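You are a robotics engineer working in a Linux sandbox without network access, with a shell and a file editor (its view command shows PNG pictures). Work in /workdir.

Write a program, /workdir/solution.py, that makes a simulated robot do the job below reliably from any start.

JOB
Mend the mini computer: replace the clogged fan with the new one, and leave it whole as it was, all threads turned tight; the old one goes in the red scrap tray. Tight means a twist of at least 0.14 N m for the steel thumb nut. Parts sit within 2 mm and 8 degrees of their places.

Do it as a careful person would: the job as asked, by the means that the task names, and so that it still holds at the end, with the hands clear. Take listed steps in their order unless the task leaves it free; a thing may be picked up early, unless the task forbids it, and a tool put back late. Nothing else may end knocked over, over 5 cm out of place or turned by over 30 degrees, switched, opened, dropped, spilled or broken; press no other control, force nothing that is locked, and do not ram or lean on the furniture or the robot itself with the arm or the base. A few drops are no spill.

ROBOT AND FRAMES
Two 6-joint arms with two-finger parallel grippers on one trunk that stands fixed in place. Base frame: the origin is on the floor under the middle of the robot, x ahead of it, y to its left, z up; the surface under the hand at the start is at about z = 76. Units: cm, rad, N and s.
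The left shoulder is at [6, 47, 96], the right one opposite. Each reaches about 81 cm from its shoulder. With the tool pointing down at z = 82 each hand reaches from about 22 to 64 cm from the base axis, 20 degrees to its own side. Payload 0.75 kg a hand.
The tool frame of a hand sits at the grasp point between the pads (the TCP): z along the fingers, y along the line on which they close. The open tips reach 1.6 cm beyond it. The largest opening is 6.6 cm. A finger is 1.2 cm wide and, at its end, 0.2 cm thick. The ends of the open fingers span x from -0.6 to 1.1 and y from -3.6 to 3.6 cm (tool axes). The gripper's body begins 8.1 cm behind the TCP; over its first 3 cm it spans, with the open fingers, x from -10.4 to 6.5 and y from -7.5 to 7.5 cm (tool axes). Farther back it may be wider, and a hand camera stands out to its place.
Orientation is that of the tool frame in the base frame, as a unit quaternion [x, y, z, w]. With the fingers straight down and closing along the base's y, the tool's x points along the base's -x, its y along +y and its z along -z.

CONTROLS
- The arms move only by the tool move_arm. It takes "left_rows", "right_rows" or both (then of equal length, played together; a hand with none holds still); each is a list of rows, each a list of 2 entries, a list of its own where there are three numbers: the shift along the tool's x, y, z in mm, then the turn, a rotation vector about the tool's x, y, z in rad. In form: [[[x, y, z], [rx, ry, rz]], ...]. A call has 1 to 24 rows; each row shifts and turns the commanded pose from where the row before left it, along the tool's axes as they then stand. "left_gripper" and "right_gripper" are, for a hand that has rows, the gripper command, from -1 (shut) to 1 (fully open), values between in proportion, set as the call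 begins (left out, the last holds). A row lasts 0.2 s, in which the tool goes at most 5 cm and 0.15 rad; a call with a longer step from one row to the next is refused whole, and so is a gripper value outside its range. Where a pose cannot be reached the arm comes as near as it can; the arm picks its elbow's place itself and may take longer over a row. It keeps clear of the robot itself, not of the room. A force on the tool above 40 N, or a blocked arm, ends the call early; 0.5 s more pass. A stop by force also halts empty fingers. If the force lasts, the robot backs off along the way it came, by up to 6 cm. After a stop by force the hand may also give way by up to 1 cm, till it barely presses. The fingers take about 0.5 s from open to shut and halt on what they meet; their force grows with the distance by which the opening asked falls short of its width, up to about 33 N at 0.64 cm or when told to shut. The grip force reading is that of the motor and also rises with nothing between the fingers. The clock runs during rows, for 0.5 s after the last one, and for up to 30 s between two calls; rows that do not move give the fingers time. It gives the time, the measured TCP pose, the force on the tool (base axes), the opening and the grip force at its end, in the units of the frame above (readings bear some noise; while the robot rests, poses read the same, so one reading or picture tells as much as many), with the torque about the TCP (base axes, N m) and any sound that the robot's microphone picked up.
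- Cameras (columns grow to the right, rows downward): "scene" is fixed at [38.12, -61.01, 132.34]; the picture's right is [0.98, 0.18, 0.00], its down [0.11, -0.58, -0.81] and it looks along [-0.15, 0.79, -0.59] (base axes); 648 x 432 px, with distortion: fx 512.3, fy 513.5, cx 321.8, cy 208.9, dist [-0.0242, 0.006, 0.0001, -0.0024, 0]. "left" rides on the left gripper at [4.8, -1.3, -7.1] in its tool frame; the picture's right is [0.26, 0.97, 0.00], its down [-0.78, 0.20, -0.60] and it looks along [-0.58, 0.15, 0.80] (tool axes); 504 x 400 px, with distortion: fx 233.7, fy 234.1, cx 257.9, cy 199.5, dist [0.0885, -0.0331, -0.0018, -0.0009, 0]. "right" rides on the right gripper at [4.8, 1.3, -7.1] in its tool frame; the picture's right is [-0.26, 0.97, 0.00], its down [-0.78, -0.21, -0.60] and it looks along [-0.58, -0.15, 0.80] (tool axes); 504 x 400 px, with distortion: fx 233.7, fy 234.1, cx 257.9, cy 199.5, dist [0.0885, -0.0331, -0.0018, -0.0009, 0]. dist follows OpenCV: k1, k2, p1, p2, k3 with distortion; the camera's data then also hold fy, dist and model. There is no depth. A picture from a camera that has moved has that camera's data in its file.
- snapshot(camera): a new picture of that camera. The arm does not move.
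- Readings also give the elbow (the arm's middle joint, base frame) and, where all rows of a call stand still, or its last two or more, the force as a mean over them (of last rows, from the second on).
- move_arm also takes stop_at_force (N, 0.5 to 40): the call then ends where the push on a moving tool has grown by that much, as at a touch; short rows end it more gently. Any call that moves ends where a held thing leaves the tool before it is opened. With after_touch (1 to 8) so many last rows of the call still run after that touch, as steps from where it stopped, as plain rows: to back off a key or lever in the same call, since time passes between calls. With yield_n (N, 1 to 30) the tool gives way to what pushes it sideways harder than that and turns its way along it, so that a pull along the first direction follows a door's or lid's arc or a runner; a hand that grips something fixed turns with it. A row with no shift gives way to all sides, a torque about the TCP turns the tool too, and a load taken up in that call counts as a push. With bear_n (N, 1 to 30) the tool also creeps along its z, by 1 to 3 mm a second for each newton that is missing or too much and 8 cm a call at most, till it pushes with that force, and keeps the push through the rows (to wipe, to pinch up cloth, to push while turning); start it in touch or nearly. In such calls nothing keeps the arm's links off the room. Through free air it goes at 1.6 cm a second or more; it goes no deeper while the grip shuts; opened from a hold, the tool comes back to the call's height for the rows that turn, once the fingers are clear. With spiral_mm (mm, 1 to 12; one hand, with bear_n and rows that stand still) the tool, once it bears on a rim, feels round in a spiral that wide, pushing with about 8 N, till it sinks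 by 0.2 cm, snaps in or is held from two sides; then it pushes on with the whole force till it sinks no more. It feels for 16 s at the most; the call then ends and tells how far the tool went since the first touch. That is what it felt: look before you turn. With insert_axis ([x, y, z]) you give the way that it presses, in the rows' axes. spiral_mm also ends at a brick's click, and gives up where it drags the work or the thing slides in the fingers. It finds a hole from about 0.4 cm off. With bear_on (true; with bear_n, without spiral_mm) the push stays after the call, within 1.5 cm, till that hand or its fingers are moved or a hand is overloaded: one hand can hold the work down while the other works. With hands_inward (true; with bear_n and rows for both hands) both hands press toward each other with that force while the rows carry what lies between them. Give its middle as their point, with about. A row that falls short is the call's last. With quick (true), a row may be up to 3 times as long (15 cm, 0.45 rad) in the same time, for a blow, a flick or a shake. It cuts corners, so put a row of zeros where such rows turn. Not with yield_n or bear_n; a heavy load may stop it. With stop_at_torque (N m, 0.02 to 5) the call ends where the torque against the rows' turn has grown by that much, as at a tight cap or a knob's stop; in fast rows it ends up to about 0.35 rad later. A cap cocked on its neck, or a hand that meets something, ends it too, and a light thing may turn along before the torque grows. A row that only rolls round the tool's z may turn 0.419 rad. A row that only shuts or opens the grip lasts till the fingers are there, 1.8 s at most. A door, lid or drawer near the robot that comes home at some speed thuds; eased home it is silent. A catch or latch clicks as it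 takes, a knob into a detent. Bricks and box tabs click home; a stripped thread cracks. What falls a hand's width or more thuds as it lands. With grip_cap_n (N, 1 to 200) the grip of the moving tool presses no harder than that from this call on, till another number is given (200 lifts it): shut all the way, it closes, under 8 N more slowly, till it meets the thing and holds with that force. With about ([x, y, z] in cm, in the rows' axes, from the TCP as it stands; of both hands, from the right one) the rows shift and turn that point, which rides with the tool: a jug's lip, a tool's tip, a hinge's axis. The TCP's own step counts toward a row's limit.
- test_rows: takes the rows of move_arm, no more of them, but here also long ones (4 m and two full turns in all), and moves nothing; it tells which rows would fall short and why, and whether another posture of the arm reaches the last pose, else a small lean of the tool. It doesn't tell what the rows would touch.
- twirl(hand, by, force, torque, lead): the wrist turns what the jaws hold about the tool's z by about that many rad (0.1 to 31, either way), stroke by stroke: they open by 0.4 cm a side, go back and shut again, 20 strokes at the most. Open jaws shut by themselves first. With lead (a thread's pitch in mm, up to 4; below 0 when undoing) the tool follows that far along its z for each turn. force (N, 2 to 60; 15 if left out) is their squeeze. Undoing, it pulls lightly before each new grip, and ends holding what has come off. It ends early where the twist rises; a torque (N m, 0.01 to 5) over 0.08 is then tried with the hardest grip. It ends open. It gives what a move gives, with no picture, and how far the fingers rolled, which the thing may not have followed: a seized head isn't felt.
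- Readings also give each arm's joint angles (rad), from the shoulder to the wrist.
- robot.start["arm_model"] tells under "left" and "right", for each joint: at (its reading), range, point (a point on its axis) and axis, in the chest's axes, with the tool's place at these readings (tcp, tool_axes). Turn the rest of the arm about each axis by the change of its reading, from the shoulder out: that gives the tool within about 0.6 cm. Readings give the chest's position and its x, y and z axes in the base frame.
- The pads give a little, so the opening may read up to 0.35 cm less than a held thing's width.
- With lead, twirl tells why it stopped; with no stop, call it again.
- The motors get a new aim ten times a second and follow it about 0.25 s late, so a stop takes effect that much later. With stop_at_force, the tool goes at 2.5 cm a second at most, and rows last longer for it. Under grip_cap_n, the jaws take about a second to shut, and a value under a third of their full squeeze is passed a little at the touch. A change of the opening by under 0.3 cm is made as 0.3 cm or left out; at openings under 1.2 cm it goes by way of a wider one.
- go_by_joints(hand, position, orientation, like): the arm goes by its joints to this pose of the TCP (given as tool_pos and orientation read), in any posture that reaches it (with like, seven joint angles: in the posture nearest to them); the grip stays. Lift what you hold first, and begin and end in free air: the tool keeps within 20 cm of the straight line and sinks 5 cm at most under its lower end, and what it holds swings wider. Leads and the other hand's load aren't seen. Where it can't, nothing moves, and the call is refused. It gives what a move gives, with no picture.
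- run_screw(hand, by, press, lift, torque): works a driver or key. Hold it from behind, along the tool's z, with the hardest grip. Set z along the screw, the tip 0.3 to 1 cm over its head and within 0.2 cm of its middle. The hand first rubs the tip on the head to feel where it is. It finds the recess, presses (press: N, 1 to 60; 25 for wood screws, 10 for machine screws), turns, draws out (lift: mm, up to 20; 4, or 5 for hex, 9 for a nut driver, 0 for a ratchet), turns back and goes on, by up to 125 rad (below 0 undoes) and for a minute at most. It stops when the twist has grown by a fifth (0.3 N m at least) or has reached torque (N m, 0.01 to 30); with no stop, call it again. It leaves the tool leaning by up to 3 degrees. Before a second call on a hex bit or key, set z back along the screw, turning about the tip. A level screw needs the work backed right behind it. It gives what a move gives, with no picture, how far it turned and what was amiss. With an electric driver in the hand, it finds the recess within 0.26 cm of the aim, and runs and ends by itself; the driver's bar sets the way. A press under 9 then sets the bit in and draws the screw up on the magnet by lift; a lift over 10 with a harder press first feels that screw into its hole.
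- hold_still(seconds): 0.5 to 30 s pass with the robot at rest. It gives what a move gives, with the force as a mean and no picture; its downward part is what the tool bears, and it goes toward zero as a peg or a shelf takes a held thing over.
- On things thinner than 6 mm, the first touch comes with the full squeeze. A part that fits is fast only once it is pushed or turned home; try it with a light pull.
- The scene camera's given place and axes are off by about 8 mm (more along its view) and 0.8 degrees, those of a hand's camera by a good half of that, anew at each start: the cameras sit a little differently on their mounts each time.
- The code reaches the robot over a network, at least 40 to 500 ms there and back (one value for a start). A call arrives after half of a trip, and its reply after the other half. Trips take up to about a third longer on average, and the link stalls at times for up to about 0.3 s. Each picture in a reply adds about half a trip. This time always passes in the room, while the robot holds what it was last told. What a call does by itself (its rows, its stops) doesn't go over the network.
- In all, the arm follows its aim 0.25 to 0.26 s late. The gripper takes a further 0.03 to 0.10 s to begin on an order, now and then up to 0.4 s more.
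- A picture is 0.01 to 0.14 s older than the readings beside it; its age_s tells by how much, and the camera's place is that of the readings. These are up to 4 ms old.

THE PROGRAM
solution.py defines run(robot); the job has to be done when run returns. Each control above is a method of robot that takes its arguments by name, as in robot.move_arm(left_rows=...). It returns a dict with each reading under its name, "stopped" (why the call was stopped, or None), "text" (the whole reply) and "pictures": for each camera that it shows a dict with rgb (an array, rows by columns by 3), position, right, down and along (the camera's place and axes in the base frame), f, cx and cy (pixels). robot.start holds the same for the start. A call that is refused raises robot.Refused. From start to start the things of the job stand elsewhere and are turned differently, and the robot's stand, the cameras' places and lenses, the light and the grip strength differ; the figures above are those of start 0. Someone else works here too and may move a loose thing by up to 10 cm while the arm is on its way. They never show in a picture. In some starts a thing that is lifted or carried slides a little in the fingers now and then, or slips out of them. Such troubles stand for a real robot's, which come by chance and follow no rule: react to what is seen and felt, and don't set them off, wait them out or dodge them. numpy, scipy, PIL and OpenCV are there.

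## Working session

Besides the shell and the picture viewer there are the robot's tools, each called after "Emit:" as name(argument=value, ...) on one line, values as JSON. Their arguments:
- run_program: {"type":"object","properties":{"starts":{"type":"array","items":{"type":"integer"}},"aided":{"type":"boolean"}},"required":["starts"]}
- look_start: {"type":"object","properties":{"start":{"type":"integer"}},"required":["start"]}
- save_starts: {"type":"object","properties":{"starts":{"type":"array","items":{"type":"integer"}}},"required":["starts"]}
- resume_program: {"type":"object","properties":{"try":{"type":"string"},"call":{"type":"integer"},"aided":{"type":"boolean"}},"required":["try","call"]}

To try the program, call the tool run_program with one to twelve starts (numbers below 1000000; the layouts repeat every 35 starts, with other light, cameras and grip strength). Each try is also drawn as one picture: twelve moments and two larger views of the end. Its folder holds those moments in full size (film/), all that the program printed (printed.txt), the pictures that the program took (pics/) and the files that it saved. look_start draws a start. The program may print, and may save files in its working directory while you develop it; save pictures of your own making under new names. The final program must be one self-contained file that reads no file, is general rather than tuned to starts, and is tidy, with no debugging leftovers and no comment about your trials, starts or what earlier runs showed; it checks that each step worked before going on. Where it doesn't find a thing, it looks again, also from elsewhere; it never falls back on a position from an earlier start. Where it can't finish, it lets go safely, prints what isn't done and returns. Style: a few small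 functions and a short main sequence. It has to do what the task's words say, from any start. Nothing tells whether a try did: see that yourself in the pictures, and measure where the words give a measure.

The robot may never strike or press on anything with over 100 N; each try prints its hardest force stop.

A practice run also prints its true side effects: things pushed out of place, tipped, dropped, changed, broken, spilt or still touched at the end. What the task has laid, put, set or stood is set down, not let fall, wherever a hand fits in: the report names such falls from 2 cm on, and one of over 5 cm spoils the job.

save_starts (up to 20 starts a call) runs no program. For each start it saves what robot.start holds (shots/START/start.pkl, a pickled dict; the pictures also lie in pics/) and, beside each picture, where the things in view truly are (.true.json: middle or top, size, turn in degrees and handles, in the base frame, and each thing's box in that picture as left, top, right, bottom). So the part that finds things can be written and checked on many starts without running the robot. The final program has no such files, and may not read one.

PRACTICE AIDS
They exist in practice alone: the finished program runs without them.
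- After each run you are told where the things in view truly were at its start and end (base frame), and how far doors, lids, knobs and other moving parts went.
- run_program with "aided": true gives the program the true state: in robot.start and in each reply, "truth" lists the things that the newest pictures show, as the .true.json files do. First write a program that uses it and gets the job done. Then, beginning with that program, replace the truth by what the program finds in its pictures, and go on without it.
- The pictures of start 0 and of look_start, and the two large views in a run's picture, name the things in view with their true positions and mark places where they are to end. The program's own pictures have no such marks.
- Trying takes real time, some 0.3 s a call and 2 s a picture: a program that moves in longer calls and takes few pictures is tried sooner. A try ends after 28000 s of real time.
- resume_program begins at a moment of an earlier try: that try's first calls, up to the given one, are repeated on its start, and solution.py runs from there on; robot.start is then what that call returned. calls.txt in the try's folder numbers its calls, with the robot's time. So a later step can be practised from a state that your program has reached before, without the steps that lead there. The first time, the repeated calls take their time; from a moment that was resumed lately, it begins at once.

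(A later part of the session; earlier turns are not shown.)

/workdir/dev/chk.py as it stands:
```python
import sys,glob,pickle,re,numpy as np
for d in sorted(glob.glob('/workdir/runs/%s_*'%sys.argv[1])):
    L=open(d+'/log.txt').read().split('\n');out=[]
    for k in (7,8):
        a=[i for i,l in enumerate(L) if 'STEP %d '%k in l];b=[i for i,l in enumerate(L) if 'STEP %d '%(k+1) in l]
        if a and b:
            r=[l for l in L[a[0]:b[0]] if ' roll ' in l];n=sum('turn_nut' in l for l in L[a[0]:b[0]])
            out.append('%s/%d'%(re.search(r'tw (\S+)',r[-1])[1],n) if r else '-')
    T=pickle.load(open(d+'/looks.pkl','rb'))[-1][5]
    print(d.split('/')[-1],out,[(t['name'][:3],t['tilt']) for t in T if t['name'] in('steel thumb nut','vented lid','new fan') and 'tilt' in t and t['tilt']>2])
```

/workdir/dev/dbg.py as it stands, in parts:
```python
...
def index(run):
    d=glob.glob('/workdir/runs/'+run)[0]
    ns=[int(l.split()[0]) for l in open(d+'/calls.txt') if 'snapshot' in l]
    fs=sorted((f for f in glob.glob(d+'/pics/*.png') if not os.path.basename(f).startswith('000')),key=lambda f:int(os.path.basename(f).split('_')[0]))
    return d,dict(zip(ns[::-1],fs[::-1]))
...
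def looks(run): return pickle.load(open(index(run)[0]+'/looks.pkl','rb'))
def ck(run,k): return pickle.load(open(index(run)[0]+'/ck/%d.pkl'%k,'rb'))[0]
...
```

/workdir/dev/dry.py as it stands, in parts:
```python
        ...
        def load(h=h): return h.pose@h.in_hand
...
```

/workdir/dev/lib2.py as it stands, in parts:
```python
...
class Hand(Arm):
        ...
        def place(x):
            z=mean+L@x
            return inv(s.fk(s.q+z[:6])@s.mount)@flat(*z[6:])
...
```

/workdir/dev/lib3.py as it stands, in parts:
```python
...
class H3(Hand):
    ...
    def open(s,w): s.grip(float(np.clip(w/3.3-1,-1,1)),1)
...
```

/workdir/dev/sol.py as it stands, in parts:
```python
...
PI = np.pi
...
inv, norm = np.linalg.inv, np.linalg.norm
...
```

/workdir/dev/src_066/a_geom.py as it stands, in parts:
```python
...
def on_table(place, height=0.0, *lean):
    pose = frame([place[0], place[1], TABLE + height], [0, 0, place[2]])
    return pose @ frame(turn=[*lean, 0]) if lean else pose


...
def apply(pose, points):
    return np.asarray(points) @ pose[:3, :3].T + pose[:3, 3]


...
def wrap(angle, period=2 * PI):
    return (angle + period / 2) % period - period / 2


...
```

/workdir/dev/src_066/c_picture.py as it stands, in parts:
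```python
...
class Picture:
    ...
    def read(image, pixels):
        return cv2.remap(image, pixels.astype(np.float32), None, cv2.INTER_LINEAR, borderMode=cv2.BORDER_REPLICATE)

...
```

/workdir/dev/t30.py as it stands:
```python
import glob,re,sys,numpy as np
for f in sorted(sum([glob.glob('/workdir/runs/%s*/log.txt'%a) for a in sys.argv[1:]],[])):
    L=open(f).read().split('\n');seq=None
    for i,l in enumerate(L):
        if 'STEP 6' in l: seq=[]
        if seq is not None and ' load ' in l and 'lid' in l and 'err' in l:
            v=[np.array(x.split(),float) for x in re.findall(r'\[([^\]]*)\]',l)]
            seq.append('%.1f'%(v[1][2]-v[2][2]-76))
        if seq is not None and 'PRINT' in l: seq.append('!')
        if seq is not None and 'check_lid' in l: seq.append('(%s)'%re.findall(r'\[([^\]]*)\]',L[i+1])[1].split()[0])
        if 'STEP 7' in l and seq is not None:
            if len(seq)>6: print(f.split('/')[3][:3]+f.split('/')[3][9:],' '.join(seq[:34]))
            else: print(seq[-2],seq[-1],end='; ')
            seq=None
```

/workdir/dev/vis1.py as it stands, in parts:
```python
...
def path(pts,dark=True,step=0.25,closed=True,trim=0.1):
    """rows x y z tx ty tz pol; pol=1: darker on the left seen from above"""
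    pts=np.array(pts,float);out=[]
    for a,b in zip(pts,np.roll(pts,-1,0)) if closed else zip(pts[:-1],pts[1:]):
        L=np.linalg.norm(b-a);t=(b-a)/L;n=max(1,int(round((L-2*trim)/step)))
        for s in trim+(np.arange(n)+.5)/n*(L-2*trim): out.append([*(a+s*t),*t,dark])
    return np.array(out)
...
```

Emit:
run_program(starts=[97,98,99,100,101,102,103,104,105,106,107,108], aided=true)

```text
start 97: the program ran to its end; ended at 1305 s after 794 calls; force stops 0; side effects: none; picture: runs/067_start97/film.png
truly, at the start (base frame, cm): mini computer case middle [44.1, 12.0, 78.1], turned -108.0 degrees; vented lid middle [44.1, 12.0, 78.9], turned -108.0 degrees; new fan middle [42.8, -5.2, 76.5], turned 134.0 degrees; steel thumb nut middle [45.6, 16.5, 80.0], turned -108.0 degrees; steel thumb nut middle [42.6, 7.4, 80.0], turned -108.0 degrees; clogged fan middle [44.1, 12.0, 77.9], turned -108.0 degrees; red scrap tray top [41.7, -16.7, 76.4], turned -8.0 degrees; red scrap tray middle [41.7, -16.7, 77.1], turned -8.0 degrees; empty white reel middle [53.5, -9.5, 77.2], turned -70.0 degrees; mug middle [63.0, -17.0, 80.7], turned -120.0 degrees; kitchen scale tare button middle [62.4, -2.5, 77.9], slid to -0.0 (shut 0.0, open 0.2); soldering iron middle [66.1, 34.5, 79.9], turned -90.0 degrees; top desk drawer middle [48.5, -1.9, 61.8], slid to 0.0 (shut 0.0, open 36.0)
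truly, at the end (base frame, cm): mini computer case middle [44.2, 12.1, 78.1], turned -107.0 degrees; vented lid middle [44.2, 12.0, 78.9], turned -108.0 degrees; new fan middle [44.2, 12.1, 77.9], turned -17.0 degrees; steel thumb nut middle [45.6, 16.7, 80.0], turned -142.0 degrees; steel thumb nut middle [42.7, 7.5, 80.0], turned -174.0 degrees; clogged fan middle [42.1, -16.7, 76.9], turned 82.0 degrees; red scrap tray top [41.8, -16.7, 76.4], turned -8.0 degrees; red scrap tray middle [41.8, -16.7, 77.1], turned -8.0 degrees; empty white reel middle [53.5, -9.5, 77.2], turned -70.0 degrees; steel board holder middle [59.5, 46.5, 76.7], turned -90.0 degrees; soldering iron middle [66.1, 34.5, 79.9], turned -90.0 degrees; mug middle [63.0, -17.0, 80.7], turned -120.0 degrees; soldering iron rest middle [66.0, 36.0, 78.3], turned -90.0 degrees
truly, parts that move: kitchen scale tare button slides from 0 (shut) to 2 (open) mm: -0 at the start, -0 to -0 on the way, -0 at the end; top desk drawer slides from 0 (shut) to 360 (open) mm: 0 at the start, 0 to 0 on the way, 0 at the end; middle desk drawer slides from 0 (shut) to 360 (open) mm: 0 at the start, 0 to 0 on the way, 0 at the end
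calls 794 t 1305.3 cpu 92 0:0 1:50 2:166 3:269 4:295 5:378 6:436 7:527 8:650 9:762 10:793

start 98: the program ran to its end; ended at 1310 s after 824 calls; force stops 0; side effects: none; picture: runs/067_start98/film.png
truly, at the start (base frame, cm): mini computer case middle [43.7, -5.9, 78.1], turned -140.0 degrees; vented lid middle [43.7, -5.9, 78.9], turned -140.0 degrees; new fan middle [50.0, -17.2, 76.5], turned 158.0 degrees; steel thumb nut middle [47.4, -2.9, 80.0], turned -140.0 degrees; steel thumb nut middle [40.0, -9.0, 80.0], turned -140.0 degrees; clogged fan middle [43.7, -5.9, 77.9], turned -140.0 degrees; red scrap tray top [30.6, -17.1, 76.4], turned -162.0 degrees; red scrap tray middle [30.6, -17.1, 77.1], turned -162.0 degrees; empty white reel middle [38.2, -30.4, 77.2], turned -115.0 degrees; lid middle [48.8, -53.0, 97.0], turned -115.0 degrees; mug middle [39.6, -42.4, 80.7], turned -165.0 degrees; kitchen scale tare button middle [49.4, -31.7, 77.9], slid to -0.0 (shut 0.0, open 0.2); water bottle middle [48.8, -53.0, 86.6], turned -115.0 degrees; kitchen scale middle [59.4, -33.9, 76.9], turned -135.0 degrees
truly, at the end (base frame, cm): mini computer case middle [43.5, -5.9, 78.1], turned -141.0 degrees; vented lid middle [43.5, -5.8, 78.9], turned -141.0 degrees; new fan middle [43.5, -5.9, 77.9], turned 129.0 degrees; steel thumb nut middle [47.3, -2.9, 80.0], turned -111.0 degrees; steel thumb nut middle [39.8, -8.9, 80.0], turned -131.0 degrees; clogged fan middle [30.4, -17.1, 76.9], turned -175.0 degrees; red scrap tray top [30.3, -17.2, 76.4], turned -160.0 degrees; empty white reel middle [38.2, -30.4, 77.2], turned -115.0 degrees; mug middle [39.6, -42.4, 80.7], turned -165.0 degrees; red scrap tray middle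 [30.3, -17.2, 77.1], turned -160.0 degrees; kitchen scale tare button middle [49.4, -31.7, 77.9], slid to -0.0 (shut 0.0, open 0.2); lid middle [48.8, -53.0, 97.0], turned -115.0 degrees; water bottle middle [48.8, -53.0, 86.6], turned -115.0 degrees; kitchen scale middle [59.4, -33.9, 76.9], turned -135.0 degrees
truly, parts that move: kitchen scale tare button slides from 0 (shut) to 2 (open) mm: -0 at the start, -0 to -0 on the way, -0 at the end; top desk drawer slides from 0 (shut) to 360 (open) mm: 0 at the start, 0 to 0 on the way, 0 at the end; middle desk drawer slides from 0 (shut) to 360 (open) mm: 0 at the start, 0 to 0 on the way, 0 at the end
190 take off nut: stopped in row 4 (right hand): the held thing left the tool; the commanded pose is now the measured one
calls 824 t 1310.4 cpu 100 0:0 1:50 2:308 3:417 4:441 5:496 6:533 7:567 8:687 9:793 10:823

start 99: the program ran to its end; ended at 1225 s after 772 calls; force stops 0; side effects: none; picture: runs/067_start99/film.png
truly, at the start (base frame, cm): mini computer case middle [43.6, 8.4, 78.1], turned -80.0 degrees; vented lid middle [43.6, 8.4, 78.9], turned -80.0 degrees; new fan middle [41.7, -2.7, 76.5], turned -22.0 degrees; steel thumb nut middle [42.7, 13.1, 80.0], turned -80.0 degrees; steel thumb nut middle [44.4, 3.6, 80.0], turned -80.0 degrees; red scrap tray top [43.0, -12.5, 76.4], turned -96.0 degrees; red scrap tray middle [43.0, -12.5, 77.1], turned -96.0 degrees; soldering iron middle [71.1, 39.5, 79.9], turned -90.0 degrees; empty white reel middle [58.5, -4.5, 77.2], turned -70.0 degrees; soldering iron rest middle [71.0, 41.0, 78.3], turned -90.0 degrees; green practice board middle [64.5, 51.5, 77.4], turned -90.0 degrees; steel board holder middle [64.5,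 51.5, 76.7], turned -90.0 degrees; mug middle [68.0, -12.0, 80.7], turned -120.0 degrees; kitchen scale tare button middle [67.4, 2.5, 77.9], slid to -0.0 (shut 0.0, open 0.2)
truly, at the end (base frame, cm): mini computer case middle [44.0, 8.9, 78.1], turned -78.0 degrees; vented lid middle [44.0, 8.8, 78.9], turned -77.0 degrees; new fan middle [44.0, 8.9, 77.9], turned -78.0 degrees; steel thumb nut middle [43.0, 13.6, 80.0], turned -44.0 degrees; steel thumb nut middle [45.0, 4.2, 80.0], turned -90.0 degrees; clogged fan middle [43.1, -12.6, 76.9], turned 83.0 degrees; red scrap tray top [43.0, -12.5, 76.4], turned -96.0 degrees; red scrap tray middle [43.0, -12.5, 77.1], turned -96.0 degrees
truly, parts that move: kitchen scale tare button slides from 0 (shut) to 2 (open) mm: -0 at the start, -0 to -0 on the way, -0 at the end; top desk drawer slides from 0 (shut) to 360 (open) mm: 0 at the start, 0 to 0 on the way, 0 at the end; middle desk drawer slides from 0 (shut) to 360 (open) mm: 0 at the start, 0 to 0 on the way, 0 at the end
298 take off lid: stopped in row 5 (left hand): the held thing left the tool; the commanded pose is now the measured one
calls 772 t 1225.5 cpu 97 0:0 1:54 2:172 3:281 4:325 5:407 6:466 7:499 8:625 9:742 10:771

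start 100: the program ran to its end; ended at 1147 s after 751 calls; force stops 0; side effects: none; picture: runs/067_start100/film.png
truly, at the start (base frame, cm): mini computer case middle [40.2, 11.7, 78.1], turned -148.0 degrees; vented lid middle [40.2, 11.7, 78.9], turned -148.0 degrees; new fan middle [41.2, -6.5, 76.5], turned -61.0 degrees; steel thumb nut middle [44.2, 14.3, 80.0], turned -148.0 degrees; steel thumb nut middle [36.1, 9.1, 80.0], turned -148.0 degrees; clogged fan middle [40.2, 11.7, 77.9], turned -148.0 degrees; red scrap tray top [31.7, -18.4, 76.4], turned -87.0 degrees; red scrap tray middle [31.7, -18.4, 77.1], turned -87.0 degrees; empty white reel middle [48.5, -14.5, 77.2], turned -70.0 degrees; soldering iron middle [61.1, 29.4, 79.9], turned -90.0 degrees; kitchen scale tare button middle [57.4, -7.5, 77.9], slid to -0.0 (shut 0.0, open 0.2); mug middle [58.0, -22.0, 80.7], turned -120.0 degrees; soldering iron rest middle [61.0, 31.0, 78.3], turned -90.0 degrees; green practice board middle [54.5, 41.5, 77.4], turned -90.0 degrees; steel board holder middle [54.5, 41.5, 76.7], turned -90.0 degrees
truly, at the end (base frame, cm): mini computer case middle [38.8, 12.9, 78.1], turned -141.0 degrees; vented lid middle [38.8, 12.9, 78.9], turned -141.0 degrees; new fan middle [38.8, 12.9, 77.9], turned -51.0 degrees; steel thumb nut middle [42.6, 15.9, 80.0], turned -102.0 degrees; steel thumb nut middle [35.1, 9.9, 80.0], turned -153.0 degrees; clogged fan middle [31.7, -18.2, 76.9], turned 93.0 degrees; red scrap tray top [31.7, -18.3, 76.4], turned -87.0 degrees; red scrap tray middle [31.7, -18.3, 77.1], turned -87.0 degrees; empty white reel middle [48.5, -14.5, 77.2], turned -70.0 degrees; steel board holder middle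 [54.5, 41.5, 76.7], turned -90.0 degrees; mug middle [58.0, -22.0, 80.7], turned -120.0 degrees; soldering iron middle [61.1, 29.4, 79.9], turned -90.0 degrees; soldering iron rest middle [61.0, 31.0, 78.3], turned -90.0 degrees
truly, parts that move: kitchen scale tare button slides from 0 (shut) to 2 (open) mm: -0 at the start, -0 to -0 on the way, -0 at the end; top desk drawer slides from 0 (shut) to 360 (open) mm: 0 at the start, 0 to 0 on the way, 0 at the end; spray head slides from 0 (shut) to 5 (open) mm: -0 at the start, -0 to -0 on the way, -0 at the end; soldering switch slides from 0 (shut) to 12 (open) mm: 0 at the start, 0 to 0 on the way, 0 at the end; middle desk drawer slides from 0 (shut) to 360 (open) mm: 0 at the start, 0 to 0 on the way, 0 at the end
calls 751 t 1146.7 cpu 85 0:0 1:50 2:152 3:254 4:280 5:371 6:435 7:475 8:602 9:739 10:749

start 101: the program ran to its end; ended at 1301 s after 795 calls; force stops 0; side effects: none; picture: runs/067_start101/film.png
truly, at the start (base frame, cm): mini computer case middle [44.0, 7.1, 78.1], turned -63.0 degrees; vented lid middle [44.0, 7.1, 78.9], turned -63.0 degrees; new fan middle [45.4, -3.9, 76.5], turned -12.0 degrees; steel thumb nut middle [41.9, 11.4, 80.0], turned -63.0 degrees; steel thumb nut middle [46.2, 2.9, 80.0], turned -63.0 degrees; red scrap tray top [40.5, -14.6, 76.4], turned -84.0 degrees; red scrap tray middle [40.5, -14.6, 77.1], turned -84.0 degrees; empty white reel middle [53.5, -9.5, 77.2], turned -70.0 degrees; soldering iron middle [66.1, 34.4, 79.9], turned -90.0 degrees; kitchen scale tare button middle [62.4, -2.5, 77.9], slid to -0.0 (shut 0.0, open 0.2); soldering iron rest middle [66.0, 36.0, 78.3], turned -90.0 degrees; kitchen scale middle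 [71.0, 3.0, 76.9], turned -90.0 degrees; top desk drawer middle [48.5, -1.9, 61.8], slid to 0.0 (shut 0.0, open 36.0); green practice board middle [59.5, 46.5, 77.4], turned -90.0 degrees; steel board holder middle [59.5, 46.5, 76.7], turned -90.0 degrees
truly, at the end (base frame, cm): mini computer case middle [43.8, 6.8, 78.1], turned -66.0 degrees; vented lid middle [43.8, 6.8, 78.9], turned -65.0 degrees; new fan middle [43.8, 6.8, 77.9], turned 24.0 degrees; steel thumb nut middle [41.8, 11.1, 80.0], turned -87.0 degrees; steel thumb nut middle [45.8, 2.4, 80.0], turned 99.0 degrees; clogged fan middle [40.5, -14.5, 76.9], turned 80.0 degrees; red scrap tray top [40.6, -14.5, 76.4], turned -84.0 degrees; red scrap tray middle [40.6, -14.5, 77.1], turned -84.0 degrees; empty white reel middle [53.5, -9.5, 77.2], turned -70.0 degrees
truly, parts that move: kitchen scale tare button slides from 0 (shut) to 2 (open) mm: -0 at the start, -0 to -0 on the way, -0 at the end; top desk drawer slides from 0 (shut) to 360 (open) mm: 0 at the start, 0 to 0 on the way, 0 at the end; middle desk drawer slides from 0 (shut) to 360 (open) mm: 0 at the start, 0 to 0 on the way, 0 at the end
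calls 795 t 1301.1 cpu 90 0:0 1:74 2:200 3:309 4:334 5:429 6:488 7:531 8:644 9:764 10:794

start 102: the program ran to its end; ended at 1428 s after 826 calls; force stops 0; side effects: none; picture: runs/067_start102/film.png
truly, at the start (base frame, cm): mini computer case middle [40.3, 7.7, 78.1], turned -84.0 degrees; vented lid middle [40.3, 7.7, 78.9], turned -84.0 degrees; new fan middle [37.5, -4.7, 76.5], turned -163.0 degrees; steel thumb nut middle [39.8, 12.5, 80.0], turned -84.0 degrees; steel thumb nut middle [40.7, 2.9, 80.0], turned -84.0 degrees; clogged fan middle [40.3, 7.7, 77.9], turned -84.0 degrees; red scrap tray top [36.2, -19.4, 76.4], turned -126.0 degrees; red scrap tray middle [36.2, -19.4, 77.1], turned -126.0 degrees; empty white reel middle [48.5, -14.5, 77.2], turned -70.0 degrees; kitchen scale tare button middle [57.4, -7.5, 77.9], slid to -0.0 (shut 0.0, open 0.2); mug middle [58.0, -22.0, 80.7], turned -120.0 degrees; top desk drawer middle [43.5, -6.9, 61.8], slid to 0.0 (shut 0.0, open 36.0); kitchen scale middle [66.0, -2.0, 76.9], turned -90.0 degrees; lid middle [72.0, -23.0, 97.0], turned -70.0 degrees; water bottle middle [72.0, -23.0, 86.6], turned -70.0 degrees; soldering iron middle [61.1, 29.4, 79.9], turned -90.0 degrees
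truly, at the end (base frame, cm): mini computer case middle [40.4, 8.3, 78.1], turned -83.0 degrees; vented lid middle [40.4, 8.3, 78.9], turned -83.0 degrees; new fan middle [40.4, 8.3, 77.9], turned 97.0 degrees; steel thumb nut middle [39.9, 13.1, 80.0], turned -80.0 degrees; steel thumb nut middle [41.0, 3.6, 80.0], turned -50.0 degrees; clogged fan middle [36.2, -19.0, 76.9], turned -7.0 degrees; red scrap tray top [36.2, -19.4, 76.4], turned -126.0 degrees; red scrap tray middle [36.2, -19.4, 77.1], turned -126.0 degrees; empty white reel middle [48.5, -14.5, 77.2], turned -70.0 degrees; green practice board middle [54.5, 41.5, 77.4], turned -90.0 degrees; steel board holder middle [54.5, 41.5, 76.7], turned -90.0 degrees; mug middle [58.0, -22.0, 80.7], turned -120.0 degrees; soldering iron middle [61.1, 29.4, 79.9], turned -90.0 degrees; soldering iron rest middle [61.0, 31.0, 78.3], turned -90.0 degrees; kitchen scale tare button middle [57.4, -7.5, 77.9], slid to -0.0 (shut 0.0, open 0.2)
truly, parts that move: kitchen scale tare button slides from 0 (shut) to 2 (open) mm: -0 at the start, -0 to -0 on the way, -0 at the end; top desk drawer slides from 0 (shut) to 360 (open) mm: 0 at the start, 0 to 0 on the way, 0 at the end; spray head slides from 0 (shut) to 5 (open) mm: -0 at the start, -0 to -0 on the way, -0 at the end; middle desk drawer slides from 0 (shut) to 360 (open) mm: 0 at the start, 0 to 0 on the way, 0 at the end
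calls 826 t 1427.5 cpu 104 0:0 1:59 2:168 3:276 4:300 5:370 6:435 7:553 8:674 9:795 10:825

start 103: the program ran to its end; ended at 1282 s after 768 calls; force stops 0; side effects: none; picture: runs/067_start103/film.png
truly, at the start (base frame, cm): mini computer case middle [43.5, 10.8, 78.1], turned -55.0 degrees; vented lid middle [43.5, 10.8, 78.9], turned -55.0 degrees; new fan middle [29.0, 9.9, 76.5], turned -89.0 degrees; steel thumb nut middle [40.8, 14.7, 80.0], turned -55.0 degrees; steel thumb nut middle [46.2, 6.8, 80.0], turned -55.0 degrees; red scrap tray top [36.8, -13.3, 76.4], turned -87.0 degrees; red scrap tray middle [36.8, -13.3, 77.1], turned -87.0 degrees; empty white reel middle [48.5, -4.5, 77.2], turned -70.0 degrees; mug middle [58.0, -12.0, 80.7], turned -120.0 degrees; kitchen scale tare button middle [57.4, 2.5, 77.9], slid to -0.0 (shut 0.0, open 0.2); lid middle [72.0, -13.0, 97.0], turned -70.0 degrees
truly, at the end (base frame, cm): mini computer case middle [39.7, 11.9, 78.1], turned -70.0 degrees; vented lid middle [39.7, 11.9, 78.9], turned -70.0 degrees; new fan middle [39.7, 11.9, 77.9], turned -70.0 degrees; steel thumb nut middle [38.1, 16.4, 80.0], turned -40.0 degrees; steel thumb nut middle [41.4, 7.4, 80.0], turned -35.0 degrees; clogged fan middle [36.7, -13.1, 76.9], turned 92.0 degrees; red scrap tray top [36.8, -13.3, 76.4], turned -87.0 degrees; red scrap tray middle [36.8, -13.3, 77.1], turned -87.0 degrees; soldering iron middle [61.1, 39.4, 79.9], turned -90.0 degrees; steel board holder middle [54.5, 51.5, 76.7], turned -90.0 degrees; soldering iron rest middle [61.0, 41.0, 78.3], turned -90.0 degrees; empty white reel middle [48.5, -4.5, 77.2], turned -70.0 degrees; mug middle [58.0, -12.0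, 80.7], turned -120.0 degrees
truly, parts that move: kitchen scale tare button slides from 0 (shut) to 2 (open) mm: -0 at the start, -0 to -0 on the way, -0 at the end; top desk drawer slides from 0 (shut) to 360 (open) mm: 0 at the start, 0 to 0 on the way, 0 at the end; soldering switch slides from 0 (shut) to 12 (open) mm: 0 at the start, 0 to 0 on the way, 0 at the end; middle desk drawer slides from 0 (shut) to 360 (open) mm: 0 at the start, 0 to 0 on the way, 0 at the end
298 take off lid: stopped in row 11 (left hand): the held thing left the tool; the commanded pose is now the measured one
calls 768 t 1281.7 cpu 91 0:0 1:58 2:172 3:284 4:328 5:405 6:443 7:476 8:635 9:756 10:766

start 104: the program ran to its end; ended at 1363 s after 837 calls; force stops 0; side effects: none; picture: runs/067_start104/film.png
truly, at the start (base frame, cm): mini computer case middle [38.9, 6.9, 78.1], turned -103.0 degrees; vented lid middle [38.9, 6.9, 78.9], turned -103.0 degrees; new fan middle [28.7, 1.2, 76.5], turned 109.0 degrees; steel thumb nut middle [40.0, 11.5, 80.0], turned -103.0 degrees; steel thumb nut middle [37.8, 2.2, 80.0], turned -103.0 degrees; clogged fan middle [38.9, 6.9, 77.9], turned -103.0 degrees; red scrap tray top [35.4, -17.3, 76.4], turned 82.0 degrees; red scrap tray middle [35.4, -17.3, 77.1], turned 82.0 degrees; soldering iron middle [61.1, 29.5, 79.9], turned -90.0 degrees; empty white reel middle [48.5, -14.5, 77.2], turned -70.0 degrees; kitchen scale tare button middle [57.4, -7.5, 77.9], slid to -0.0 (shut 0.0, open 0.2); soldering iron rest middle [61.0, 31.0, 78.3], turned -90.0 degrees; green practice board middle [54.5, 41.5, 77.4], turned -90.0 degrees; steel board holder middle [54.5, 41.5, 76.7], turned -90.0 degrees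; kitchen scale middle [66.0, -2.0, 76.9], turned -90.0 degrees; mug middle [58.0, -22.0, 80.7], turned -120.0 degrees
truly, at the end (base frame, cm): mini computer case middle [39.4, 11.1, 78.1], turned -93.0 degrees; vented lid middle [39.5, 11.1, 78.9], turned -93.0 degrees; new fan middle [39.4, 11.1, 77.9], turned -93.0 degrees; steel thumb nut middle [39.7, 15.9, 80.0], turned -159.0 degrees; steel thumb nut middle [39.2, 6.3, 80.0], turned -149.0 degrees; clogged fan middle [35.5, -17.2, 76.9], turned 97.0 degrees; red scrap tray top [35.5, -17.3, 76.4], turned 82.0 degrees; red scrap tray middle [35.5, -17.3, 77.1], turned 82.0 degrees; empty white reel middle [48.5, -14.5, 77.2], turned -70.0 degrees; green practice board middle [54.5, 41.5, 77.4], turned -90.0 degrees; steel board holder middle [54.5, 41.5, 76.7], turned -90.0 degrees; mug middle [58.0, -22.0, 80.7], turned -120.0 degrees; soldering iron middle [61.1, 29.5, 79.9], turned -90.0 degrees; soldering iron rest middle [61.0, 31.0, 78.3], turned -90.0 degrees; kitchen scale tare button middle [57.4, -7.5, 77.9], slid to -0.0 (shut 0.0, open 0.2)
truly, parts that move: kitchen scale tare button slides from 0 (shut) to 2 (open) mm: -0 at the start, -0 to -0 on the way, -0 at the end; top desk drawer slides from 0 (shut) to 360 (open) mm: 0 at the start, 0 to 0 on the way, 0 at the end; spray head slides from 0 (shut) to 5 (open) mm: -0 at the start, -0 to -0 on the way, -0 at the end; soldering switch slides from 0 (shut) to 12 (open) mm: 0 at the start, 0 to 0 on the way, 0 at the end; middle desk drawer slides from 0 (shut) to 360 (open) mm: 0 at the start, 0 to 0 on the way, 0 at the end
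477 put on lid: stopped in row 5 (left hand): the held thing left the tool; the commanded pose is now the measured one
calls 837 t 1362.7 cpu 100 0:0 1:55 2:190 3:298 4:331 5:407 6:445 7:522 8:692 9:825 10:835

start 105: the program ran to its end; ended at 1349 s after 800 calls; force stops 0; side effects: none; picture: runs/067_start105/film.png
truly, at the start (base frame, cm): mini computer case middle [44.2, 10.8, 78.1], turned -102.0 degrees; vented lid middle [44.2, 10.8, 78.9], turned -102.0 degrees; new fan middle [34.3, 5.3, 76.5], turned 152.0 degrees; steel thumb nut middle [45.2, 15.5, 80.0], turned -102.0 degrees; steel thumb nut middle [43.2, 6.2, 80.0], turned -102.0 degrees; clogged fan middle [44.2, 10.8, 77.9], turned -102.0 degrees; red scrap tray top [39.0, -14.7, 76.4], turned -72.0 degrees; red scrap tray middle [39.0, -14.7, 77.1], turned -72.0 degrees; empty white reel middle [53.5, -9.5, 77.2], turned -70.0 degrees; mug middle [63.0, -17.0, 80.7], turned -120.0 degrees; kitchen scale tare button middle [62.4, -2.5, 77.9], slid to -0.0 (shut 0.0, open 0.2); lid middle [77.0, -18.0, 97.0], turned -70.0 degrees; top desk drawer middle [48.5, -1.9, 61.8], slid to 0.0 (shut 0.0, open 36.0)
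truly, at the end (base frame, cm): mini computer case middle [42.2, 12.5, 78.1], turned -96.0 degrees; vented lid middle [42.3, 12.5, 78.9], turned -96.0 degrees; new fan middle [42.2, 12.5, 77.9], turned -5.0 degrees; steel thumb nut middle [42.7, 17.2, 80.0], turned -137.0 degrees; steel thumb nut middle [41.8, 7.7, 80.0], turned -109.0 degrees; clogged fan middle [39.3, -14.6, 76.9], turned 93.0 degrees; red scrap tray top [39.2, -14.6, 76.4], turned -72.0 degrees; red scrap tray middle [39.2, -14.6, 77.1], turned -72.0 degrees; empty white reel middle [53.5, -9.5, 77.2], turned -70.0 degrees
truly, parts that move: kitchen scale tare button slides from 0 (shut) to 2 (open) mm: -0 at the start, -0 to -0 on the way, -0 at the end; top desk drawer slides from 0 (shut) to 360 (open) mm: 0 at the start, 0 to 0 on the way, 0 at the end; middle desk drawer slides from 0 (shut) to 360 (open) mm: 0 at the start, 0 to 0 on the way, 0 at the end
calls 800 t 1349.3 cpu 88 0:0 1:50 2:177 3:287 4:318 5:398 6:433 7:518 8:676 9:788 10:798

start 106: the program ran to its end; ended at 1465 s after 935 calls; force stops 0; side effects: none; picture: runs/067_start106/film.png
truly, at the start (base frame, cm): mini computer case middle [44.2, 12.5, 78.1], turned -12.0 degrees; vented lid middle [44.2, 12.5, 78.9], turned -12.0 degrees; new fan middle [42.9, 2.7, 76.5], turned -175.0 degrees; steel thumb nut middle [39.5, 13.5, 80.0], turned -12.0 degrees; steel thumb nut middle [48.9, 11.5, 80.0], turned -12.0 degrees; red scrap tray top [35.0, -19.0, 76.4], turned -85.0 degrees; red scrap tray middle [35.0, -19.0, 77.1], turned -85.0 degrees; empty white reel middle [48.5, -14.5, 77.2], turned -70.0 degrees; kitchen scale tare button middle [57.4, -7.5, 77.9], slid to -0.0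 (shut 0.0, open 0.2); mug middle [58.0, -22.0, 80.7], turned -120.0 degrees; soldering iron middle [61.1, 29.4, 79.9], turned -90.0 degrees; kitchen scale middle [66.0, -2.0, 76.9], turned -90.0 degrees; green practice board middle [54.5, 41.5, 77.4], turned -90.0 degrees; soldering iron rest middle [61.0, 31.0, 78.3], turned -90.0 degrees; steel board holder middle [54.5, 41.5, 76.7], turned -90.0 degrees; water bottle middle [72.0, -23.0, 86.6], turned -70.0 degrees
truly, at the end (base frame, cm): mini computer case middle [44.2, 12.2, 78.1], turned -13.0 degrees; vented lid middle [44.2, 12.2, 78.9], turned -12.0 degrees; new fan middle [44.2, 12.2, 77.9], turned -103.0 degrees; steel thumb nut middle [39.5, 13.2, 80.0], turned -88.0 degrees; steel thumb nut middle [48.9, 11.1, 80.0], turned -21.0 degrees; clogged fan middle [34.9, -18.9, 76.9], turned 95.0 degrees; red scrap tray top [35.0, -19.0, 76.4], turned -85.0 degrees; red scrap tray middle [35.0, -19.0, 77.1], turned -85.0 degrees; empty white reel middle [48.5, -14.5, 77.2], turned -70.0 degrees; green practice board middle [54.5, 41.5, 77.4], turned -90.0 degrees; steel board holder middle [54.5, 41.5, 76.7], turned -90.0 degrees; mug middle [58.0, -22.0, 80.7], turned -120.0 degrees; soldering iron middle [61.1, 29.4, 79.9], turned -90.0 degrees; soldering iron rest middle [61.0, 31.0, 78.3], turned -90.0 degrees; kitchen scale tare button middle [57.4, -7.5, 77.9], slid to -0.0 (shut 0.0, open 0.2)
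truly, parts that move: kitchen scale tare button slides from 0 (shut) to 2 (open) mm: -0 at the start, -0 to -0 on the way, -0 at the end; top desk drawer slides from 0 (shut) to 360 (open) mm: 0 at the start, 0 to 0 on the way, 0 at the end; soldering switch slides from 0 (shut) to 12 (open) mm: 0 at the start, 0 to 0 on the way, 0 at the end
calls 935 t 1465.0 cpu 102 0:0 1:54 2:176 3:305 4:337 5:425 6:477 7:651 8:769 9:903 10:933

start 107: the program ran to its end; ended at 1363 s after 826 calls; force stops 0; side effects: none; picture: runs/067_start107/film.png
truly, at the start (base frame, cm): mini computer case middle [39.5, 15.7, 78.1], turned -61.0 degrees; vented lid middle [39.5, 15.7, 78.9], turned -61.0 degrees; new fan middle [44.5, -1.5, 76.5], turned -24.0 degrees; steel thumb nut middle [37.2, 19.9, 80.0], turned -61.0 degrees; steel thumb nut middle [41.9, 11.5, 80.0], turned -61.0 degrees; clogged fan middle [39.5, 15.7, 77.9], turned -61.0 degrees; red scrap tray top [41.7, -17.9, 76.4], turned -78.0 degrees; red scrap tray middle [41.7, -17.9, 77.1], turned -78.0 degrees; empty white reel middle [53.5, -9.5, 77.2], turned -70.0 degrees; kitchen scale tare button middle [62.4, -2.5, 77.9], slid to -0.0 (shut 0.0, open 0.2); mug middle [63.0, -17.0, 80.7], turned -120.0 degrees; soldering iron middle [66.1, 34.4, 79.9], turned -90.0 degrees; soldering iron rest middle [66.0, 36.0, 78.3], turned -90.0 degrees; top desk drawer middle [48.5, -1.9, 61.8], slid to 0.0 (shut 0.0, open 36.0); steel board holder middle [59.5, 46.5, 76.7], turned -90.0 degrees; lid middle [77.0, -18.0, 97.0], turned -70.0 degrees
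truly, at the end (base frame, cm): mini computer case middle [38.5, 17.8, 78.1], turned -38.0 degrees; vented lid middle [38.5, 17.8, 78.9], turned -37.0 degrees; new fan middle [38.5, 17.8, 77.9], turned -128.0 degrees; steel thumb nut middle [34.7, 20.7, 80.0], turned -4.0 degrees; steel thumb nut middle [42.3, 14.8, 80.0], turned -7.0 degrees; clogged fan middle [41.9, -17.7, 76.9], turned -3.0 degrees; red scrap tray top [41.8, -17.9, 76.4], turned -78.0 degrees; red scrap tray middle [41.8, -17.9, 77.1], turned -78.0 degrees; empty white reel middle [53.5, -9.5, 77.2], turned -70.0 degrees; mug middle [63.0, -17.0, 80.7], turned -120.0 degrees
truly, parts that move: kitchen scale tare button slides from 0 (shut) to 2 (open) mm: -0 at the start, -0 to -0 on the way, -0 at the end; top desk drawer slides from 0 (shut) to 360 (open) mm: 0 at the start, 0 to 0 on the way, 0 at the end; middle desk drawer slides from 0 (shut) to 360 (open) mm: 0 at the start, 0 to 0 on the way, 0 at the end
321 take off lid: stopped in row 11 (left hand): the held thing left the tool; the commanded pose is now the measured one
calls 826 t 1363.4 cpu 100 0:0 1:68 2:175 3:304 4:352 5:435 6:497 7:547 8:688 9:813 10:824

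start 108: the program ran to its end; ended at 1281 s after 799 calls; force stops 0; side effects: none; picture: runs/067_start108/film.png
truly, at the start (base frame, cm): mini computer case middle [42.7, 7.8, 78.1], turned -86.0 degrees; vented lid middle [42.7, 7.8, 78.9], turned -86.0 degrees; new fan middle [29.6, 9.8, 76.5], turned -67.0 degrees; steel thumb nut middle [42.4, 12.6, 80.0], turned -86.0 degrees; steel thumb nut middle [43.0, 3.0, 80.0], turned -86.0 degrees; red scrap tray top [33.8, -6.8, 76.4], turned -109.0 degrees; red scrap tray middle [33.8, -6.8, 77.1], turned -109.0 degrees; empty white reel middle [48.5, -4.5, 77.2], turned -70.0 degrees; mug middle [58.0, -12.0, 80.7], turned -120.0 degrees; kitchen scale tare button middle [57.4, 2.5, 77.9], slid to -0.0 (shut 0.0, open 0.2); soldering iron middle [61.1, 39.4, 79.9], turned -90.0 degrees; soldering iron rest middle [61.0, 41.0, 78.3], turned -90.0 degrees; top desk drawer middle [43.5, 3.1, 61.8], slid to 0.0 (shut 0.0, open 36.0); lid middle [72.0, -13.0, 97.0], turned -70.0 degrees; kitchen scale middle [66.0, 8.0, 76.9], turned -90.0 degrees; water bottle middle [72.0, -13.0, 86.6], turned -70.0 degrees
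truly, at the end (base frame, cm): mini computer case middle [42.9, 7.8, 78.1], turned -86.0 degrees; vented lid middle [43.0, 7.9, 78.9], turned -86.0 degrees; new fan middle [42.9, 7.8, 77.9], turned 94.0 degrees; steel thumb nut middle [42.6, 12.6, 80.0], turned -81.0 degrees; steel thumb nut middle [43.3, 3.0, 80.0], turned -112.0 degrees; clogged fan middle [33.9, -6.8, 76.9], turned 56.0 degrees; red scrap tray top [33.8, -6.8, 76.4], turned -110.0 degrees; red scrap tray middle [33.8, -6.8, 77.1], turned -110.0 degrees; empty white reel middle [48.5, -4.5, 77.2], turned -70.0 degrees; mug middle [58.0, -12.0, 80.7], turned -120.0 degrees
truly, parts that move: kitchen scale tare button slides from 0 (shut) to 2 (open) mm: -0 at the start, -0 to -0 on the way, -0 at the end; top desk drawer slides from 0 (shut) to 360 (open) mm: 0 at the start, 0 to 0 on the way, 0 at the end; soldering switch slides from 0 (shut) to 12 (open) mm: 0 at the start, 0 to 0 on the way, 0 at the end; middle desk drawer slides from 0 (shut) to 360 (open) mm: 0 at the start, 0 to 0 on the way, 0 at the end
calls 799 t 1280.5 cpu 96 0:0 1:101 2:218 3:328 4:358 5:411 6:483 7:522 8:634 9:768 10:798
```

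```bash
cd /workdir/dev; python t30.py 067; echo; python chk.py 067 | tail -15; cat > t37.py <<'EOF'
from dbg import *
import re
rows=[]
for d in sorted(glob.glob('/workdir/runs/06[0127]*')):
    run=os.path.basename(d)
    try: b=ck(run,10)
    except Exception: continue
    L=looks(run);tr=[[x for x in l[5] if x['name']=='mini computer case' and 'centre' in x] for l in L];tr=[t[0] for t in tr if t]
    a,e=tr[0],tr[-1];true=np.array(e['centre'][:2])-a['centre'][:2];est=(b.case.place-b.home)
    log=open(d+'/log.txt').read()
    rows.append((norm(true),norm(est[:2]),norm(true-est[:2]),abs((e['yaw']-a['yaw']+180)%360-180),abs(np.degrees(wrap(est[2]))),log.count('shift_case'),'shift_case' in log.split('STEP 9')[-1]))
r=np.array(rows,float);print(len(r));print(r[np.argsort(-r[:,0])][:8]);print('max vec err',r[:,2].max(),'yaw',r[:,3].max(),'shifts',r[:,5].sum(),'final',r[:,6].sum(),(r[:,1]>3.3).sum())
EOF
python t37.py
```

```text
2.5 (2.45); 2.5 (2.45); 067102 5.6 4.4 4.2 4.2 5.1 4.3 4.2 4.2 5.1 4.2 4.2 4.2 4.9 4.4 4.1 4.2 5.0 4.3 3.7 3.4 2.6 (2.48)
2.5 (2.43); 067104 ! 5.5 4.5 4.0 3.6 2.5 (2.48)
067105 5.2 4.5 4.2 4.2 4.8 4.4 4.1 3.7 3.3 3.3 3.3 3.3 3.3 3.3 4.5 4.5 3.9 3.4 2.6 (2.45)
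067106 5.6 4.2 3.8 3.4 3.3 3.3 3.3 3.3 3.3 3.3 4.4 4.5 4.2 4.2 4.4 4.3 4.0 3.4 3.3 3.3 3.3 3.3 3.3 3.3 4.0 4.5 4.2 4.2 3.7 4.6 4.2 4.2 3.9 4.6

067_start100 ['-0.080/10', '-0.140/10'] []
067_start101 ['-0.070/8', '-0.050/8'] []
067_start102 ['-0.090/8', '-0.110/8'] []
067_start103 ['-0.110/12', '-0.100/8'] []
067_start104 ['-0.110/14', '-0.120/10'] []
067_start105 ['-0.210/10', '-0.120/8'] []
067_start106 ['-0.200/8', '-0.100/10'] []
067_start107 ['-0.190/10', '-0.120/8'] []
067_start108 ['-0.100/8', '-0.210/10'] []
067_start97 ['-0.120/8', '-0.130/8'] []
067_start98 ['-0.110/8', '-0.110/8'] []
067_start99 ['-0.090/9', '-0.120/8'] []
46
[[ 4.23  3.37  0.87 10.    8.59  1.    0.  ]
 [ 3.96  3.93  0.37 15.   15.15  0.    0.  ]
 [ 3.57  2.31  1.81  0.    1.1   2.    1.  ]
 [ 3.26  3.61  0.36  5.    4.74  1.    0.  ]
 [ 3.18  1.13  2.14  8.    7.58  1.    0.  ]
 [ 2.86  2.77  0.12 16.   15.7   0.    0.  ]
 [ 2.69  3.18  0.5  13.   13.12  1.    0.  ]
 [ 2.64  2.59  0.05 21.   21.17  1.    0.  ]]
max vec err 2.1879025017296656 yaw 23.0 shifts 58.0 final 22.0 3Traceback (most recent call last):
  File "/workdir/dev/t30.py", line 10, in <module>
    if seq is not None and 'check_lid' in l: seq.append('(%s)'%re.findall(r'\[([^\]]*)\]',L[i+1])[1].split()[0])
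                                                               ~~~~~~~~~~~~~~~~~~~~~~~~~~~~~~~~~~^^^
IndexError: list index out of range
```

```bash
cd /workdir/dev; cat > t38.py <<'EOF'
from dbg import *
for run in sys.argv[1:]:
    L=looks(run);s6,s7=[pickle.load(open(index(run)[0]+'/ck/%d.pkl'%k,'rb'))[1] for k in (6,7)];print(run)
    for n,text,sh,cam,T,truth in L:
        if s6<n<s7 and 'held lid' in text:
            g=lambda name:next((x for x in truth if x['name']==name and 'centre' in x),None)
            c,l=g('mini computer case'),g('vented lid')
            if c and l and abs(wrap(np.radians(l['yaw']-c['yaw']),PI))<.3:
                C=on_table((*c['centre'][:2],np.radians(c['yaw'])));d=apply(inv(C),l['centre'])
                print('  ',n,d[:2].round(2),l['foot_top_z'][0]-76,'yaw',(l['yaw']-c['yaw']+90)%180-90,'tilt',l['tilt'],c['tilt'],'case',c['centre'][:2],c['yaw'])
EOF
python t38.py 067_start105 067_start106 | sed 's/\(\.[0-9]\)[0-9]\{8,\}/\1/g'; cat >> t37.py <<'EOF'
for d in sorted(glob.glob('/workdir/runs/06[0127]*')):
    run=os.path.basename(d)
    try: b=ck(run,10)
    except Exception: continue
    L=looks(run);tr=[[x for x in l[5] if x['name']=='mini computer case' and 'centre' in x] for l in L];tr=[t[0] for t in tr if t]
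    e0,e1=b.home[:2]-tr[0]['centre'][:2],b.case.place[:2]-tr[-1]['centre'][:2]
    if norm(e0-e1)>1.1: print(run,b.worker.side,'home err',e0,'end err',e1)
EOF
python t37.py | tail -12
```

```text
067_start105
   461 [0.07 0.19] 4.5 yaw 1.0 tilt 0 0 case [45.9, 12.1] -70.0
   463 [0.22 0.03] 4.2 yaw 0.0 tilt 0 0 case [45.9, 12.1] -70.0
   465 [0.38 0.18] 4.2 yaw 0.0 tilt 0 0 case [45.9, 12.1] -70.0
   479 [ 0.19 -0.07] 4.4 yaw 1.0 tilt 1 0 case [45.9, 12.1] -70.0
   481 [ 0.09 -0.03] 4.0 yaw 0.0 tilt 1 0 case [45.9, 12.1] -70.0
   483 [0. 0.] 3.7 yaw -1.0 tilt 1 0 case [45.9, 12.0] -69.0
   485 [0. 0.] 3.2 yaw -1.0 tilt 0 0 case [45.9, 12.0] -69.0
   487 [0. 0.] 3.2 yaw -1.0 tilt 0 0 case [45.9, 12.0] -69.0
   489 [0.04 0.09] 3.2 yaw -1.0 tilt 1 0 case [45.9, 12.0] -69.0
   491 [0.04 0.09] 3.2 yaw -1.0 tilt 0 0 case [45.9, 12.0] -69.0
   493 [0.03 0.09] 3.2 yaw 0.0 tilt 0 0 case [46.0, 11.9] -70.0
   495 [ 0.09 -0.03] 3.2 yaw 0.0 tilt 0 0 case [46.1, 11.9] -70.0
   508 [0. 0.] 4.5 yaw 1.0 tilt 1 0 case [46.1, 11.9] -70.0
   510 [ 0.09 -0.03] 3.9 yaw 1.0 tilt 1 0 case [46.1, 11.9] -70.0
   512 [0. 0.] 3.4 yaw 0.0 tilt 1 0 case [46.1, 11.9] -70.0
   514 [0. 0.] 2.5 yaw 0.0 tilt 1 1 case [46.1, 11.9] -70.0
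067_start106
   506 [-0.21  0.19] 4.2 yaw 0.0 tilt 0 0 case [44.2, 14.4] -4.0
   508 [0. 0.] 3.7 yaw 0.0 tilt 0 0 case [44.2, 14.4] -4.0
   510 [-0.1  -0.01] 3.4 yaw 0.0 tilt 1 0 case [44.2, 14.5] -4.0
   512 [0.1  0.01] 3.2 yaw 0.0 tilt 1 0 case [44.2, 14.4] -4.0
   514 [0.1  0.01] 3.2 yaw 0.0 tilt 1 0 case [44.2, 14.4] -4.0
   516 [0.1  0.01] 3.2 yaw 0.0 tilt 1 0 case [44.2, 14.4] -4.0
   518 [0.1  0.01] 3.2 yaw 0.0 tilt 1 0 case [44.2, 14.4] -4.0
   520 [0.1  0.01] 3.2 yaw 0.0 tilt 1 0 case [44.2, 14.4] -4.0
   522 [ 0.11 -0.09] 3.2 yaw 0.0 tilt 1 0 case [44.5, 14.2] -4.0
   536 [-0.01  0.2 ] 4.5 yaw 0.0 tilt 0 0 case [44.5, 14.2] -4.0
   538 [0.3  0.02] 4.2 yaw 0.0 tilt 1 0 case [44.5, 14.2] -4.0
   540 [ 0.41 -0.07] 4.2 yaw 0.0 tilt 1 0 case [44.5, 14.2] -4.0
   553 [-0.2  -0.01] 4.2 yaw 0.0 tilt 0 0 case [44.5, 14.2] -4.0
   555 [0. 0.] 4.0 yaw -1.0 tilt 1 0 case [44.5, 14.1] -3.0
   557 [0. 0.] 3.4 yaw -1.0 tilt 1 0 case [44.5, 14.1] -3.0
   559 [ 0.11 -0.09] 3.2 yaw 0.0 tilt 1 0 case [44.5, 14.1] -3.0
   561 [ 0.11 -0.09] 3.2 yaw 0.0 tilt 1 0 case [44.5, 14.1] -3.0
   563 [ 0.11 -0.09] 3.2 yaw 0.0 tilt 1 0 case [44.5, 14.1] -3.0
   565 [ 0.11 -0.09] 3.2 yaw 0.0 tilt 1 0 case [44.5, 14.1] -3.0
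   567 [ 0.01 -0.1 ] 3.2 yaw 0.0 tilt 1 0 case [44.6, 14.1] -3.0
   569 [ 0.11 -0.09] 3.2 yaw 0.0 tilt 1 0 case [44.7, 14.0] -3.0
   586 [0.09 0.11] 4.5 yaw 1.0 tilt 0 0 case [44.7, 14.0] -4.0
   588 [0.2  0.01] 4.2 yaw 1.0 tilt 0 0 case [44.7, 14.0] -4.0
   590 [ 0.31 -0.08] 4.2 yaw 1.0 tilt 1 0 case [44.7, 14.0] -4.0
   603 [-0.09 -0.11] 4.5 yaw 0.0 tilt 0 0 case [44.7, 14.0] -4.0
   605 [ 0.11 -0.09] 4.2 yaw 0.0 tilt 1 0 case [44.7, 14.0] -4.0
   607 [ 0.22 -0.29] 4.2 yaw 0.0 tilt 1 0 case [44.7, 14.0] -4.0
   624 [ 0.21 -0.09] 4.5 yaw 0.0 tilt 0 0 case [44.7, 14.0] -4.0
   626 [ 0.21 -0.09] 4.2 yaw 0.0 tilt 1 0 case [44.7, 14.0] -4.0
   628 [ 0.42 -0.27] 4.2 yaw 0.0 tilt 1 0 case [44.7, 14.0] -4.0
   641 [-0.12  0.29] 4.5 yaw 0.0 tilt 0 0 case [44.7, 14.0] -4.0
   643 [-0.12  0.29] 4.2 yaw 0.0 tilt 0 0 case [44.7, 14.0] -4.0
   645 [-0.11  0.09] 3.7 yaw 1.0 tilt 0 0 case [44.7, 14.0] -4.0
   647 [0. 0.] 2.5 yaw 0.0 tilt 1 0 case [44.6, 14.1] -4.0
[[ 4.23  3.37  0.87 10.    8.59  1.    0.  ]
 [ 3.96  3.93  0.37 15.   15.15  0.    0.  ]
 [ 3.57  2.31  1.81  0.    1.1   2.    1.  ]
 [ 3.26  3.61  0.36  5.    4.74  1.    0.  ]
 [ 3.18  1.13  2.14  8.    7.58  1.    0.  ]
 [ 2.86  2.77  0.12 16.   15.7   0.    0.  ]
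 [ 2.69  3.18  0.5  13.   13.12  1.    0.  ]
 [ 2.64  2.59  0.05 21.   21.17  1.    0.  ]]
max vec err 2.1879025017296656 yaw 23.0 shifts 58.0 final 22.0 3
061_start84 left home err [-1.42 -0.23] end err [0.32 0.27]
062_start88 left home err [-1.11  0.61] end err [1.03 0.71]
067_start105 left home err [-0.83  1.08] end err [ 0.97 -0.16]
```

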